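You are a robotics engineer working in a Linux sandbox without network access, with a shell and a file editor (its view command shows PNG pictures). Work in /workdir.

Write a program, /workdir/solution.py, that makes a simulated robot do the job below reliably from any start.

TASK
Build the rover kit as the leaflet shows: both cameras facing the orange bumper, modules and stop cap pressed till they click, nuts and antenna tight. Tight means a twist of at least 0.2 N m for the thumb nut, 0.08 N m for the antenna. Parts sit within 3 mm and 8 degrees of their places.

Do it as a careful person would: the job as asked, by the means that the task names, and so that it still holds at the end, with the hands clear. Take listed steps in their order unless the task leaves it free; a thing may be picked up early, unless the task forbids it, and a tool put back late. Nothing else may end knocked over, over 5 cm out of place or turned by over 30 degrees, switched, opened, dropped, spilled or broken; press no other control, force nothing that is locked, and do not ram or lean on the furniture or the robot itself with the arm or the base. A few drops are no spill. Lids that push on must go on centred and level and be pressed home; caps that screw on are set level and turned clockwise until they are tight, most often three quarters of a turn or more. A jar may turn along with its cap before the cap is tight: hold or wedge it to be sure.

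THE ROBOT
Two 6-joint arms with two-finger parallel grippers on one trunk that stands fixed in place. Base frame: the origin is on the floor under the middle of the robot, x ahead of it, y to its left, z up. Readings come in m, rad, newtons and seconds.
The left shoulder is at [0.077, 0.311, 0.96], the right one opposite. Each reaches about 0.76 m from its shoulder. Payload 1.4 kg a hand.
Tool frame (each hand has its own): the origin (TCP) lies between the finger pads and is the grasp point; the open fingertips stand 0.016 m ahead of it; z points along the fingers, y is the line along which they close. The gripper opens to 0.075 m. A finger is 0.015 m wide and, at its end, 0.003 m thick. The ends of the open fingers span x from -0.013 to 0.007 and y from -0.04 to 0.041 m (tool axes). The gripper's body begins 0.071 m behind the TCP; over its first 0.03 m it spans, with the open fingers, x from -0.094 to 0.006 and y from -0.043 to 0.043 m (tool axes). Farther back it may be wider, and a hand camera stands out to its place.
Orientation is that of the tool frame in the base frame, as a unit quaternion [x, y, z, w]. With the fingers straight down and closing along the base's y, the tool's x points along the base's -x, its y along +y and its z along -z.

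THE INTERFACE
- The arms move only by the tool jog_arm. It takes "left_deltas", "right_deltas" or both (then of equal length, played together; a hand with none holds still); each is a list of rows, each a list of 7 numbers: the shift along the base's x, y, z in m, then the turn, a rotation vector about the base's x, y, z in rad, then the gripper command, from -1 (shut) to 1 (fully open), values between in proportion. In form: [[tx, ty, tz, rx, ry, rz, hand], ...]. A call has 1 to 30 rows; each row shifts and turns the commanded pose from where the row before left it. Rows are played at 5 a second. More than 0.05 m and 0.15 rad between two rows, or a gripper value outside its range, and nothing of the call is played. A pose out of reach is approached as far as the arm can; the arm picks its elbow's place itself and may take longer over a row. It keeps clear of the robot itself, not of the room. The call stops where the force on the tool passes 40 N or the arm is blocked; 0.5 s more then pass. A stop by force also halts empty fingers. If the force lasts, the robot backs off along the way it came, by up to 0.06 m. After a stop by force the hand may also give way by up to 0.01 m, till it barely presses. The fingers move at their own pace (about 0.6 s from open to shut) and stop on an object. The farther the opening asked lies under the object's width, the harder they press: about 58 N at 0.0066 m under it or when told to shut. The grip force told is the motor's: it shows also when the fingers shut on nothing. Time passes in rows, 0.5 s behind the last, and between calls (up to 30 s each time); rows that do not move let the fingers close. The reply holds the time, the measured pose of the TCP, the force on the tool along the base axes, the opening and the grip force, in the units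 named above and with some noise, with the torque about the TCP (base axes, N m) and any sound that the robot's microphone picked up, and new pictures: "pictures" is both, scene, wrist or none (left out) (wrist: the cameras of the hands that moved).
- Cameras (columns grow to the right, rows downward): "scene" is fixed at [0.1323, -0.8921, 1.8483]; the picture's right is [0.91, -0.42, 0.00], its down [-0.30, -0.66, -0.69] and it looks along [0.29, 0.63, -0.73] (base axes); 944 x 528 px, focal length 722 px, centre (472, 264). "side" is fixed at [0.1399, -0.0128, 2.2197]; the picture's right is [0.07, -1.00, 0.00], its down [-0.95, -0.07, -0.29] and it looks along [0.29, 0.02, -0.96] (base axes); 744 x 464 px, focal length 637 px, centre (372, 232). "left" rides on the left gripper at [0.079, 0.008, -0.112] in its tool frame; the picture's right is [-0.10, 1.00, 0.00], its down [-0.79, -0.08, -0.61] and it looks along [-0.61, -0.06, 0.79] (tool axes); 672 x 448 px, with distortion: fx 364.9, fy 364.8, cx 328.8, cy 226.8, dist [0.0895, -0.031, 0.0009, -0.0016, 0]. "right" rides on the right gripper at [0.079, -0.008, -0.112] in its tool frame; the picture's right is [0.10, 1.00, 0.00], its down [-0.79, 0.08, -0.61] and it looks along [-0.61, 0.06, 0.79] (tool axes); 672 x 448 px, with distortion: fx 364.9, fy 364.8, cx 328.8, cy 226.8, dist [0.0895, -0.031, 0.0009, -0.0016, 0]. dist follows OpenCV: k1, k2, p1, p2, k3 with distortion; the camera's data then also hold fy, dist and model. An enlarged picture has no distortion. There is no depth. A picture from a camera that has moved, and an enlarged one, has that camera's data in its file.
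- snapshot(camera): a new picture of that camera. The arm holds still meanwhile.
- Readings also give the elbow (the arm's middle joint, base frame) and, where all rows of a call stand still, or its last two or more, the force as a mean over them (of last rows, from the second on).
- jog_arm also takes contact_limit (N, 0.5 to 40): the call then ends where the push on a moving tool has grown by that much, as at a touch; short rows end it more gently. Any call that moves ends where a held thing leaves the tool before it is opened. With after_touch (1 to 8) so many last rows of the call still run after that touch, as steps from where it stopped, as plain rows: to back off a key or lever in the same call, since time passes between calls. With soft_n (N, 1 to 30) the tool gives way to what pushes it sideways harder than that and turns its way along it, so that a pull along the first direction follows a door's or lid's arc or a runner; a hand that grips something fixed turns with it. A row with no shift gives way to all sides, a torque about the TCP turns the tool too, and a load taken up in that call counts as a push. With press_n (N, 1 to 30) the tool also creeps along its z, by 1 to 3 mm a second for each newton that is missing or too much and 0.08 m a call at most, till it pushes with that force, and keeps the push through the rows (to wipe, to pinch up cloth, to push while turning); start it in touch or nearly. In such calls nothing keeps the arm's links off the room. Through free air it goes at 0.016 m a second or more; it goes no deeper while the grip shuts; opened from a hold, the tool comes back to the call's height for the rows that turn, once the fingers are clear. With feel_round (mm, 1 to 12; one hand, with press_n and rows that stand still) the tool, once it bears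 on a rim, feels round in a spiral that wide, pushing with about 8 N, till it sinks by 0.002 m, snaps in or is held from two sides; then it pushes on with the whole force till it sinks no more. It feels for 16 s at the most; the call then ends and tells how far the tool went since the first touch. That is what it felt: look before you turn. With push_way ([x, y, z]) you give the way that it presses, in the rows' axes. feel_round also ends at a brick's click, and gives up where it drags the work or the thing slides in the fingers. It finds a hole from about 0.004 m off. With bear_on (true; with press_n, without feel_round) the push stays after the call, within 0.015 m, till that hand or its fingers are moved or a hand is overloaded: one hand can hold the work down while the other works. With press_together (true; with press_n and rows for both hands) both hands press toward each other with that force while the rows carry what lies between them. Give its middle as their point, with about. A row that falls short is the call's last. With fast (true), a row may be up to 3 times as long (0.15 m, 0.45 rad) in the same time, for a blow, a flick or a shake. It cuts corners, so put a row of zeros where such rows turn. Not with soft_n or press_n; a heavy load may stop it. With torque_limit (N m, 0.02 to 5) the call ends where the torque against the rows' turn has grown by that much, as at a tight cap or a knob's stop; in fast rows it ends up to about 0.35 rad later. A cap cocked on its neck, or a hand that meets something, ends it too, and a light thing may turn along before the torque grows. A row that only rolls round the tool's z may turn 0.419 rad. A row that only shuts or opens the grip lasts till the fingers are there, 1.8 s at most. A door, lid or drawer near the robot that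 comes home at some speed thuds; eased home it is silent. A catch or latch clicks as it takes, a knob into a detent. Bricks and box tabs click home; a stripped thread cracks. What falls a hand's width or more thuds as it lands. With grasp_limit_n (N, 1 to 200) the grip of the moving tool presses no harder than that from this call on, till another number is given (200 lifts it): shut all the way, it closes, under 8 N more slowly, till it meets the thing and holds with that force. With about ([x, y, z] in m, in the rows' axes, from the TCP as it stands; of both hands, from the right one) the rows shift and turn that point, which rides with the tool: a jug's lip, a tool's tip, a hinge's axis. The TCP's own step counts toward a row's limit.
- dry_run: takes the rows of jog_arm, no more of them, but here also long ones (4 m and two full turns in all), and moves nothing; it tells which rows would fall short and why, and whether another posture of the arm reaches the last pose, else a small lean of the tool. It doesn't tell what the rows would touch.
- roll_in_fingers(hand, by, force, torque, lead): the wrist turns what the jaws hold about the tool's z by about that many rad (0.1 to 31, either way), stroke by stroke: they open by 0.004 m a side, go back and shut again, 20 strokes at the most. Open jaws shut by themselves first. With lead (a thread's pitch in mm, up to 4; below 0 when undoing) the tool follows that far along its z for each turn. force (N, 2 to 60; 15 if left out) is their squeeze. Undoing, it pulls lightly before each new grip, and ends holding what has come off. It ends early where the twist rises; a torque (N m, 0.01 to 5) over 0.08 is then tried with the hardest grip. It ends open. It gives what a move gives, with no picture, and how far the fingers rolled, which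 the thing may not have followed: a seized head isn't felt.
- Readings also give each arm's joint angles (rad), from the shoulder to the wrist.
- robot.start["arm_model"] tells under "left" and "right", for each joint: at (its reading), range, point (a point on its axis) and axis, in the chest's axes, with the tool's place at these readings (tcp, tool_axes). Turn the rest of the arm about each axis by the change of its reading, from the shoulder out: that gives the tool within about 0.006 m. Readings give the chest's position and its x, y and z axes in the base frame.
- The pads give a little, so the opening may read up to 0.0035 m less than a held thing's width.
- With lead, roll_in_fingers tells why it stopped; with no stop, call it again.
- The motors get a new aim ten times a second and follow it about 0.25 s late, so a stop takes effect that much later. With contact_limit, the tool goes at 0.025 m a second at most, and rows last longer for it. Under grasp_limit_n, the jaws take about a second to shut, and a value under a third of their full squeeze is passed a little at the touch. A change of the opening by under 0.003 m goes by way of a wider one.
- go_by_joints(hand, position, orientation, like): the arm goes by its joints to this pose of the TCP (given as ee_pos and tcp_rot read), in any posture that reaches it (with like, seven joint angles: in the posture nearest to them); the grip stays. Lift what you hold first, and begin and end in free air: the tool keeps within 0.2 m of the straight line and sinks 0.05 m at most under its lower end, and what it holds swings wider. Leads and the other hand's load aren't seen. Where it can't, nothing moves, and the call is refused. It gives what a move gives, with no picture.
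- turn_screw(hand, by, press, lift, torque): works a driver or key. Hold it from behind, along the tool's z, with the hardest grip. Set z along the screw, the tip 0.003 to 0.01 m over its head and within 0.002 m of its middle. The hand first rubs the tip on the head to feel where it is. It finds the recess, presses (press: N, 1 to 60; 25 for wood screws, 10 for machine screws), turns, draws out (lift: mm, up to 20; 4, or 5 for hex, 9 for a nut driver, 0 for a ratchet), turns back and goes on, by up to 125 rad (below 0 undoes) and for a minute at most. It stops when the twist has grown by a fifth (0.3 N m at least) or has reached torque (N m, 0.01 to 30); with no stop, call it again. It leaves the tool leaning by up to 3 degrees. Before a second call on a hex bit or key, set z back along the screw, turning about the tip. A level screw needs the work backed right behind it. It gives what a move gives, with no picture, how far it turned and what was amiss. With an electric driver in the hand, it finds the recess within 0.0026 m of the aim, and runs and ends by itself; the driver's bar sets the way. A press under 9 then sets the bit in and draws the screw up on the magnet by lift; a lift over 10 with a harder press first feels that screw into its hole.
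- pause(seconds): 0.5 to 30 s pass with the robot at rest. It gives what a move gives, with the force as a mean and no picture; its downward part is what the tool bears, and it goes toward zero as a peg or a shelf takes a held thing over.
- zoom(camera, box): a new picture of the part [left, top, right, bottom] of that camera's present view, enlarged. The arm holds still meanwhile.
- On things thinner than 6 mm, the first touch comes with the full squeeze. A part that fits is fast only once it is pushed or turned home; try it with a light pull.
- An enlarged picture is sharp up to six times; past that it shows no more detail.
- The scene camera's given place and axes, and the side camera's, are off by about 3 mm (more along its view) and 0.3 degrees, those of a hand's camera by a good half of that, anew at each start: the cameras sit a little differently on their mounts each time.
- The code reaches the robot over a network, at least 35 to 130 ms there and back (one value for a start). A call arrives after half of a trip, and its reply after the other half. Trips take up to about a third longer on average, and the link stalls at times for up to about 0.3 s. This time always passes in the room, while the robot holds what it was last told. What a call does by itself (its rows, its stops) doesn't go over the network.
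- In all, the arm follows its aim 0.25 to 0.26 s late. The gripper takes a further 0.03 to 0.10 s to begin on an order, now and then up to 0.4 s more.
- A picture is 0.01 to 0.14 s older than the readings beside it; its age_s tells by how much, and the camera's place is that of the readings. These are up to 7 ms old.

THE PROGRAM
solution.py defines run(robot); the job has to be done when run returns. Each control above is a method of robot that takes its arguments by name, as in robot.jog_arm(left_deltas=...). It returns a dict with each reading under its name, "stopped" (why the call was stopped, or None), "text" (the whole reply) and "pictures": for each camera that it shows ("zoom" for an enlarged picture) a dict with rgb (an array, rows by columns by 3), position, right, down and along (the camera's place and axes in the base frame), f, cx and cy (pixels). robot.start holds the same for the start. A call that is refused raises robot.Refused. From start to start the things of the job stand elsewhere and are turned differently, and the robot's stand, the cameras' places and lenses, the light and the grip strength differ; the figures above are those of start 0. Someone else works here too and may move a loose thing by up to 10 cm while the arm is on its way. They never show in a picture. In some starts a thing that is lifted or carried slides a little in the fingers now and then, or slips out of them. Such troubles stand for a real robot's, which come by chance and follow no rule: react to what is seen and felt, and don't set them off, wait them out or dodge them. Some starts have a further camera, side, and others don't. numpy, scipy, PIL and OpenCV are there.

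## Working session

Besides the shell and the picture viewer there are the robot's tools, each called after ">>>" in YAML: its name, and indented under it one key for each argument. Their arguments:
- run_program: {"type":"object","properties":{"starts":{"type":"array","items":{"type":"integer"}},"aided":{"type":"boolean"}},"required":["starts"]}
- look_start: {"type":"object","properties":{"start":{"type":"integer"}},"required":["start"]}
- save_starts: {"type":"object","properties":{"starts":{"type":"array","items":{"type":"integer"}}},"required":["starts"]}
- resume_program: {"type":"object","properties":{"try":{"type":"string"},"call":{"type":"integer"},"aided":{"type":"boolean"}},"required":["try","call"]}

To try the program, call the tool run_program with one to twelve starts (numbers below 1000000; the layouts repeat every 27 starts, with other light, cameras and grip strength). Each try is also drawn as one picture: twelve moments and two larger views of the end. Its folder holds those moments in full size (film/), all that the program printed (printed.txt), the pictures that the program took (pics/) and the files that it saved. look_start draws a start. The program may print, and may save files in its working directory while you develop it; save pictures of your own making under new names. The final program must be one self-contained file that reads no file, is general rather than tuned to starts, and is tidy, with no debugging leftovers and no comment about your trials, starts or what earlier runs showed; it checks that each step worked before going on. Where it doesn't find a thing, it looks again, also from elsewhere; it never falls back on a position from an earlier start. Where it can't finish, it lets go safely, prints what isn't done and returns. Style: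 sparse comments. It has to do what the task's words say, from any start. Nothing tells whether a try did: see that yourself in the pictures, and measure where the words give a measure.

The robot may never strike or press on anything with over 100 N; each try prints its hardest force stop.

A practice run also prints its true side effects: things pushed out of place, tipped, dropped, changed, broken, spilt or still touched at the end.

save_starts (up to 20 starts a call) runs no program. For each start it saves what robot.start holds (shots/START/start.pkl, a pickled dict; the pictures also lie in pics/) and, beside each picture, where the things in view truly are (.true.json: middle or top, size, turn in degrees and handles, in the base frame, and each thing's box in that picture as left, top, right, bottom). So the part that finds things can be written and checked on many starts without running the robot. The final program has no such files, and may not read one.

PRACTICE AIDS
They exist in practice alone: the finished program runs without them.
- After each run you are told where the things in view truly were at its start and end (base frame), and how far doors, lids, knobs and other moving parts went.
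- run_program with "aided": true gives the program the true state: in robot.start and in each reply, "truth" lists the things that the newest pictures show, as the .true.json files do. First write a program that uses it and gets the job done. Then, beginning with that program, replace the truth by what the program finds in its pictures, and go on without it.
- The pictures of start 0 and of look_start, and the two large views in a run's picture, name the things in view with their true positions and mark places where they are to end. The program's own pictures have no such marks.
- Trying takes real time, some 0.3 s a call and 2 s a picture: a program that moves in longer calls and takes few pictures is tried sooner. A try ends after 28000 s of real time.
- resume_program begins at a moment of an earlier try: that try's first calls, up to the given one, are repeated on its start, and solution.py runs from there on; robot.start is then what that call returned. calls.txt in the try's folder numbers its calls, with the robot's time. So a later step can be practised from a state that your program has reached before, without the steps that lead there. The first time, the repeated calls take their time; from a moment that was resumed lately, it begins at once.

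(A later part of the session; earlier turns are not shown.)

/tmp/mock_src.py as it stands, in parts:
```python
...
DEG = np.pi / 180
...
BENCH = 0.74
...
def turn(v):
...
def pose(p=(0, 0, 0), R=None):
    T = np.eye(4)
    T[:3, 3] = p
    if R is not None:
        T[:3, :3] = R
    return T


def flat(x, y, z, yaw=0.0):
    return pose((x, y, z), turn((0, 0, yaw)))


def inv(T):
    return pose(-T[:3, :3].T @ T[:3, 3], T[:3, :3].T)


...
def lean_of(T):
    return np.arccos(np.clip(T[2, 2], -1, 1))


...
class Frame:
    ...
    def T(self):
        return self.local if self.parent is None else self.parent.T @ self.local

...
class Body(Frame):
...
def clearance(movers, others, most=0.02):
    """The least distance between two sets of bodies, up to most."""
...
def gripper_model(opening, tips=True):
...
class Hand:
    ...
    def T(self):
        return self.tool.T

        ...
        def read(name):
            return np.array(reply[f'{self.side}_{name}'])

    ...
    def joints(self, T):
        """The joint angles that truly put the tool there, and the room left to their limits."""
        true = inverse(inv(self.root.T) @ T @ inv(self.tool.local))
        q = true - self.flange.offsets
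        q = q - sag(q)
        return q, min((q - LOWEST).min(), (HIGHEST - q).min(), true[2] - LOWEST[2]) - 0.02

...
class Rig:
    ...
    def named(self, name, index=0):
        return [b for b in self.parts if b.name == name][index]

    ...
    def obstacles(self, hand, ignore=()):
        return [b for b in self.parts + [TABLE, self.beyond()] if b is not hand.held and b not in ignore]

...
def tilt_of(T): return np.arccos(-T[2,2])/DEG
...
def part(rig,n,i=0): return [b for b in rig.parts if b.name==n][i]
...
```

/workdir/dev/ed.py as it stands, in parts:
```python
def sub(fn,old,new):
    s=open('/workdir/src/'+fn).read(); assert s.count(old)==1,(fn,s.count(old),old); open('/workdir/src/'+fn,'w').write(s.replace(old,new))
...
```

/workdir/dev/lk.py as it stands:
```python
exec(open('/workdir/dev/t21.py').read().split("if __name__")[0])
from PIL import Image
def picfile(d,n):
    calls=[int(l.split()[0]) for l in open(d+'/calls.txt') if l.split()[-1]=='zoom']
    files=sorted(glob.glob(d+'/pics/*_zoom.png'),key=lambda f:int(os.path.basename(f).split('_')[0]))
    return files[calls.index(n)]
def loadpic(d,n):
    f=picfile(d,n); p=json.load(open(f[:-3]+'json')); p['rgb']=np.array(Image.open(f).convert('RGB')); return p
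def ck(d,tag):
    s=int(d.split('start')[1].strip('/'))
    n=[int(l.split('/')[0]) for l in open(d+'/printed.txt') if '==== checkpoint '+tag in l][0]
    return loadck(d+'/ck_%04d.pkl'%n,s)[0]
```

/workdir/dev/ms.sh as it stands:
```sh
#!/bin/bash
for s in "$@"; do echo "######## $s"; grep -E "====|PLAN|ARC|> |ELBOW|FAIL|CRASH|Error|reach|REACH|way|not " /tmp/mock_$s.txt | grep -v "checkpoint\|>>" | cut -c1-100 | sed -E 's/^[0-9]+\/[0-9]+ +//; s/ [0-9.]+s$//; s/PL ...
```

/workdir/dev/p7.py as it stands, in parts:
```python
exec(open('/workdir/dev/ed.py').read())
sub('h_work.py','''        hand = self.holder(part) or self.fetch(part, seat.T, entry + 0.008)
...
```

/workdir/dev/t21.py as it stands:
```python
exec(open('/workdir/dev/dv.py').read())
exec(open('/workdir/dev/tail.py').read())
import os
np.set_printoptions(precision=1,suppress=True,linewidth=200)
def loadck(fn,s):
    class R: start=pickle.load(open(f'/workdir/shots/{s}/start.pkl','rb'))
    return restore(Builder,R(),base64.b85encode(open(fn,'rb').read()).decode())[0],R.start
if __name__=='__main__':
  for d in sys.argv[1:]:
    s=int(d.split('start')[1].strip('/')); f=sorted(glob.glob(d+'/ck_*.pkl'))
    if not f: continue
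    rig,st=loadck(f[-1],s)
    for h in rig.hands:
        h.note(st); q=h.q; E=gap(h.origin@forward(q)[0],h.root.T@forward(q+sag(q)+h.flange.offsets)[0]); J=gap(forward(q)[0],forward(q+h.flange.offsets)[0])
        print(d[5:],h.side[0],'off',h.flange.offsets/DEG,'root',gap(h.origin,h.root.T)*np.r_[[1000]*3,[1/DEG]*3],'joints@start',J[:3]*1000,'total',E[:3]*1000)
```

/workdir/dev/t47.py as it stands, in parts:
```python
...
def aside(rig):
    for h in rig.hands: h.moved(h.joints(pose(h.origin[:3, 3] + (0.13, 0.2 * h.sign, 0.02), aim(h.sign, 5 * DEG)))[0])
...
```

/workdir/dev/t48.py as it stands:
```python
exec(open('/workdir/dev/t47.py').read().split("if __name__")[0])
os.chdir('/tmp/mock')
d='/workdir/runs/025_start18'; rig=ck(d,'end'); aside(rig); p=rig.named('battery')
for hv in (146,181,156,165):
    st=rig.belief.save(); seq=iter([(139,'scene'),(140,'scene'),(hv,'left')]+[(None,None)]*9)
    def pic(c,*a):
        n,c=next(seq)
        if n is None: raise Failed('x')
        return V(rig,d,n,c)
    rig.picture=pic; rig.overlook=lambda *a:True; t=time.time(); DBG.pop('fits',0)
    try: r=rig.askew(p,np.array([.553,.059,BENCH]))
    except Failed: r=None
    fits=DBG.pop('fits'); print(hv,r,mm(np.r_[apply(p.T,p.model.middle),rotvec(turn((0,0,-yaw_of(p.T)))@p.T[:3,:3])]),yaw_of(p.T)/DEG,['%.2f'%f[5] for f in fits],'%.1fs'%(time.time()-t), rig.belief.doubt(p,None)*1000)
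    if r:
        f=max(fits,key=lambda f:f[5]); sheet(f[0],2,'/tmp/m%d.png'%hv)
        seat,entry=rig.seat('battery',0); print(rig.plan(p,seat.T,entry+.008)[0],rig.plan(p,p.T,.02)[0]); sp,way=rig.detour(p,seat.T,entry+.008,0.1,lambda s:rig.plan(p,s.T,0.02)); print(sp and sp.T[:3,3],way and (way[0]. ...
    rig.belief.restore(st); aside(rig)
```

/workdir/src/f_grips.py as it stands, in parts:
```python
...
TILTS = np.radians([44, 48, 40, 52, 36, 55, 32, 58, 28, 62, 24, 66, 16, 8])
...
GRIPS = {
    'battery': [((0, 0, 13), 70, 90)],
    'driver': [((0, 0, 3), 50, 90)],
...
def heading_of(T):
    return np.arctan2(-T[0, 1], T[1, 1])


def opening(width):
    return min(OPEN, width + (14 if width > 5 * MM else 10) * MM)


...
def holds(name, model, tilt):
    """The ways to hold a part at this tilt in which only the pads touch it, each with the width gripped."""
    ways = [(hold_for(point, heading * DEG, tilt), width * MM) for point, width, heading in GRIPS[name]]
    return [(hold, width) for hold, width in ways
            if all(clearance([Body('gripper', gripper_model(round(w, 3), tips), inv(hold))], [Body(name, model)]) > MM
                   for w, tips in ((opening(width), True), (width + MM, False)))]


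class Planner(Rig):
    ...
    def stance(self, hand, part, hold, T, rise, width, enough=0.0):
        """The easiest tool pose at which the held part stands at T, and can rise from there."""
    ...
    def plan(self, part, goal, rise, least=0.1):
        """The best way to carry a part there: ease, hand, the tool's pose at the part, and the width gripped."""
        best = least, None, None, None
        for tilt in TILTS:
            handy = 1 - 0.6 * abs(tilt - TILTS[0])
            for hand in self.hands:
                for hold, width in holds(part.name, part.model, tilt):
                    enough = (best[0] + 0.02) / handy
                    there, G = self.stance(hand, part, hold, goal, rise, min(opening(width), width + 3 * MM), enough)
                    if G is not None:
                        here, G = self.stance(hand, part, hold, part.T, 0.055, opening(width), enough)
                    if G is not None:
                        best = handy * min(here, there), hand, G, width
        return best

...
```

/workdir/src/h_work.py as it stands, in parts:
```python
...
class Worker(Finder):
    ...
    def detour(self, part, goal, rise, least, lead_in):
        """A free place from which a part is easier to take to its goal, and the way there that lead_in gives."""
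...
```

```bash
cd /workdir; sed -i "s/    return loadck(d+'\/ck_%04d.pkl'%n,s)\[0\]/    rig=loadck(d+'\/ck_%04d.pkl'%n,s)[0]; rig.__dict__.setdefault('middle',0.045); return rig/" dev/lk.py; OMP_NUM_THREADS=1 python3 dev/t48.py; dev/ms.sh 26 23; tail -3 /tmp/mock_26.txt | cut -c1-200
```

```text
146 True 495.0 132.5 763.1 49.6 -0.5 0.0 -92.15603053895877 ['0.57', '0.46', '0.51', '0.67', '0.43', '0.52', '0.46', '0.41', '0.30'] 9.2s [1.22 0.85 1.   5.07 5.58 4.46]
0.1 0.1
None None
181 True 494.2 131.3 764.0 51.7 -0.4 0.0 -92.44161159262983 ['0.58', '0.49', '0.58', '0.66', '0.53', '0.55', '0.49', '0.41', '0.35'] 12.0s [1.24 0.84 1.04 5.23 5.32 4.21]
0.1 0.1
None None
156 True 494.6 132.2 763.0 52.2 -0.8 0.0 -92.3219083438006 ['0.50', '0.38', '0.53', '0.69', '0.43', '0.52', '0.50', '0.37', '0.29'] 8.4s [1.25 0.84 1.05 5.48 4.69 4.  ]
0.1 0.1
None None
165 True 495.5 134.1 761.1 54.8 -0.2 0.0 -92.37890133632114 ['0.45', '0.42', '0.43', '0.76', '0.45', '0.50', '0.44', '0.29', '0.26'] 7.0s [1.26 0.88 1.05 4.49 4.11 3.64]
0.1 0.1
None None
######## 26
| 1bas e-20(shift_base) | 2dri 0.64 l t55 h7 e-21(rise) | 3bat 1.00 l t44 h-29 e-13(rise) | 4sho 0.80 r t48 h68 e-51(align) | 5sho 0.83 l t44 h-35 e-40(align) | 6sho 0.83 l t44 h-39 e-49(align) | 7ply 0.37 l t52 h-4 > RELAY e-23(align) | 8ste 0.10 > RELAY > SET_DOWN 1.00 r t44 h-70 > LEVEL e-26(rise) | 9tur e-18(shift_base) | 10com 0.10 > DRAG 1.00 l t44 h-68 e-42(pick) | 11lon 0.86 l t44 h-43 e-46(align) | 12lon 0.81 r t52 h14 e-35(align) | 13lon 0.83 l t44 h-49 e-14(pick) | 14top 1.00 r t44 h-41 e-20(align) | 15nut 0.52 r t55 h-13 > RELAY > SET_DOWN 1.00 l t44 h-30 > SCREW ARC l 13 27..-69 t56 ARC r 6 54..14 t56 e-41(rise) | 16nut 0.96 r t48 h-8 > SCREW ARC l 2 -7..-15 t56 ARC r 10 60..-12 t56 e-42(rise) | 17nut 1.00 r t44 h-20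 > SCREW ARC l 19 41..-103 t64 ARC r 18 104..-32 t68 e-46(rise) | 18sto 0.96 r t48 h35 e-40(rise) | 19lid 1.00 r t44 h-26 e-29(pick) | 20ant 0.92 l t52 h-52 > SCREW ARC l 8 3..-53 t56 ARC r 6 57..17 t60 e-45(rise) | 21mas 0.88 r t55 h-1 e-47(rise) ==== end 
######## 23
| 1bas e-43(shift_base) | 2dri 0.70 l t40 h-30 e-53(rise) | 3bat 1.00 l t44 h3 e-8(rise) | 4sho 0.71 r t66 h16 e-40(align) | 5sho 0.82 l t44 h-15 e-28(align) | 6sho 0.81 l t44 h-20 e-29(align) | 7ply 0.37 l t52 h-0 > RELAY e-24(pick) | 8ste 0.10 > RELAY > SET_DOWN 0.97 r t44 h-66 > LEVEL e-47(rise) | 9tur e-26(shift_base) | 10com 0.10 > DRAG 0.10 > DRAG 1.00 l t44 h-53 e-52(drag) | 11lon 0.86 l t44 h-25 e-51(align) | 12lon 0.83 r t58 h16 e-44(align) | 13lon 0.83 l t44 h-34 e-6(align) | 14top 1.00 r t44 h-19 e-47(align) | 15nut 0.10 > RELAY > SET_DOWN 1.00 l t44 h-25 > SCREW ARC l 12 27..-61 t56 ARC r 0 e-49(rise) | 16nut 0.87 r t55 h-10 > SCREW ARC l 2 14..6 t68 ARC r 8 62..6 t68 e-49(align) | 17nut 1.00 r t44 h-2 > SCREW ARC l 18 42..-94 t56 ARC r 15 93..-19 t64 e-44(rise) | 18sto 0.87 r t55 h12 e-52(rise) | 19lid 1.00 r t44 h-5 e-45(rise) | 20ant 0.92 l t52 h-38 > SCREW ARC l 7 3..-45 t56 ARC r 3 39..23 t64 e-52(rise) | 21mas 1.00 l t44 h-87 e-36(rise) ==== end 
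705/681 wall {'jog_arm': 1, 'pause': 0, 'zoom': 0} cpu 209
                                                                                                                                                                                                        
sim 680.7000000000006 calls 499 pics 206 cpu 281.22395420074463
```

View /tmp/m146.png

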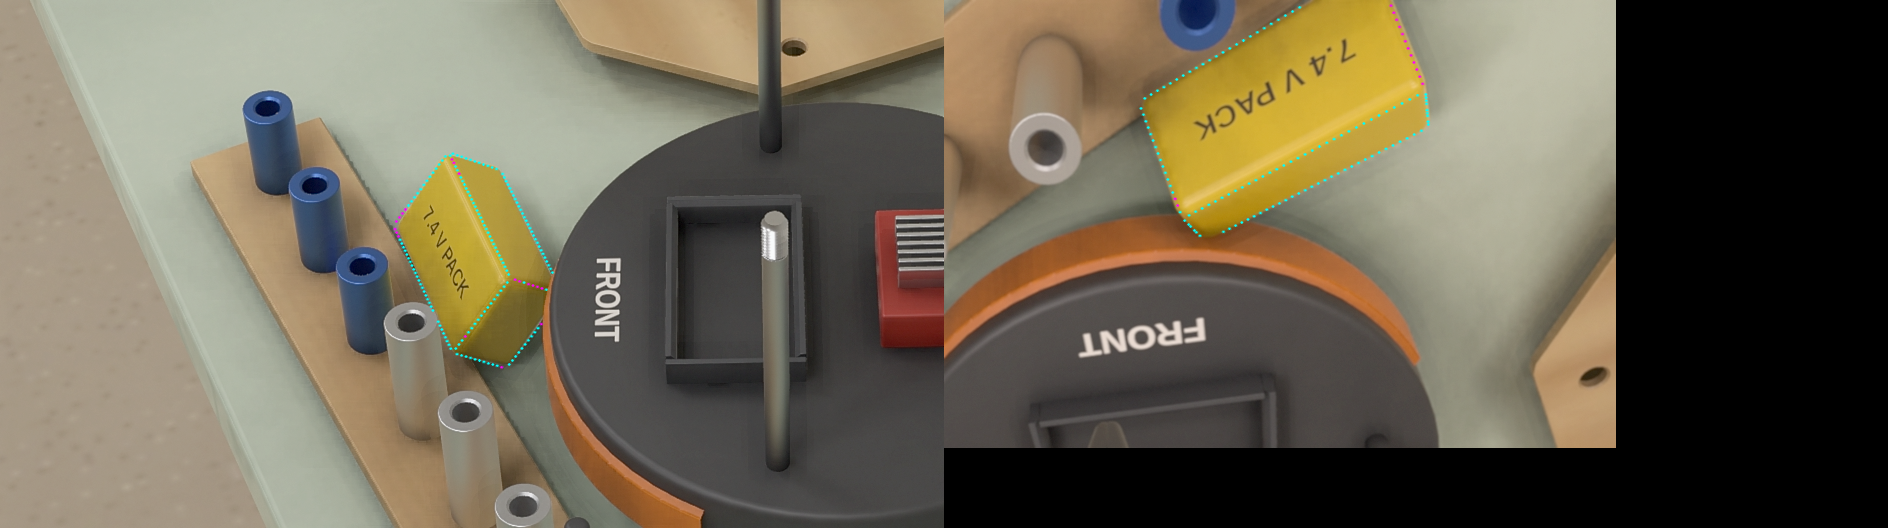

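```bash
cd /workdir; cat > dev/t49.py <<'E'
exec(open('/workdir/dev/t47.py').read().split("if __name__")[0])
os.chdir('/tmp/mock')
d='/workdir/runs/025_start18'; rig=ck(d,'end'); aside(rig); p=rig.named('battery')
R=turn((0,0,-92.3*DEG))@turn((51*DEG,0,0)); p.parent=None; p.local=pose(np.array([.495,.1325,.763])-R@p.model.middle,R)
print(clearance([p],[b for b in rig.parts if b is not p]))
for t in range(-55,20,7):
    for hold,w in holds(p.name,p.model,t*DEG):
        out=[]
        for h in rig.hands:
            e,G=rig.stance(h,p,hold,p.T,0.055,opening(w),-9); G=p.T@inv(hold)
            out.append('%s %.2f j%.2f room %.1f'%(h.side,e,h.joints(G)[1],1000*clearance([Body('',gripper_model(.075),G)],rig.obstacles(h,[p]))))
            out.append('down '+' '.join('%.2f'%rig.stance(h,p,hold,flat(x,0.3*h.sign,BENCH,-90*DEG),0.02,.073,-9)[0] for x in(.42,.45,.49)))
        print(t,out)
E
OMP_NUM_THREADS=1 python3 dev/t49.py
```

```text
-0.002543053633312295
-55 ['left -4.10 j-0.10 room -9.8', 'down -9.00 -9.00 -9.00', 'right -4.10 j-0.10 room -9.8', 'down -9.00 -9.00 -9.00']
-48 ['left -3.49 j0.45 room -8.4', 'down -6.34 -6.34 -6.34', 'right -3.49 j-0.10 room -8.4', 'down -6.34 -6.34 -6.34']
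-41 ['left -2.71 j0.70 room -6.5', 'down -1.38 -4.20 -3.87', 'right -2.71 j-0.10 room -6.5', 'down -4.24 -2.24 -4.72']
-34 ['left -1.65 j0.93 room -4.0', 'down -1.15 -2.15 -3.86', 'right -1.65 j-0.10 room -4.0', 'down -3.57 -2.22 -2.08']
-27 ['left -1.07 j1.15 room -2.6', 'down -0.33 -0.91 -0.91', 'right -1.07 j-0.10 room -2.6', 'down -4.32 -2.20 -1.11']
-20 ['left -0.51 j1.19 room -1.2', 'down 0.41 -0.23 -0.66', 'right -0.51 j-0.10 room -1.2', 'down -4.82 -2.18 -0.89']
-13 ['left 0.11 j1.08 room 0.3', 'down 1.00 0.63 -0.52', 'right -0.47 j-0.10 room 0.3', 'down -4.18 -2.15 -0.85']
-6 ['left -0.30 j0.95 room -0.7', 'down 1.00 1.00 0.72', 'right -0.47 j-0.10 room -0.7', 'down -3.53 -2.13 -0.93']
1 ['left -1.80 j0.83 room -4.3', 'down 1.00 1.00 1.00', 'right -1.80 j0.42 room -4.3', 'down -3.20 -2.12 -1.06']
8 ['left -3.14 j0.72 room -7.5', 'down 1.00 1.00 1.00', 'right -3.14 j0.63 room -7.5', 'down -2.33 -2.39 -1.04']
15 ['left -2.62 j0.45 room -6.3', 'down 1.00 1.00 1.00', 'right -2.62 j0.62 room -6.3', 'down -2.03 -2.66 -0.93']
```

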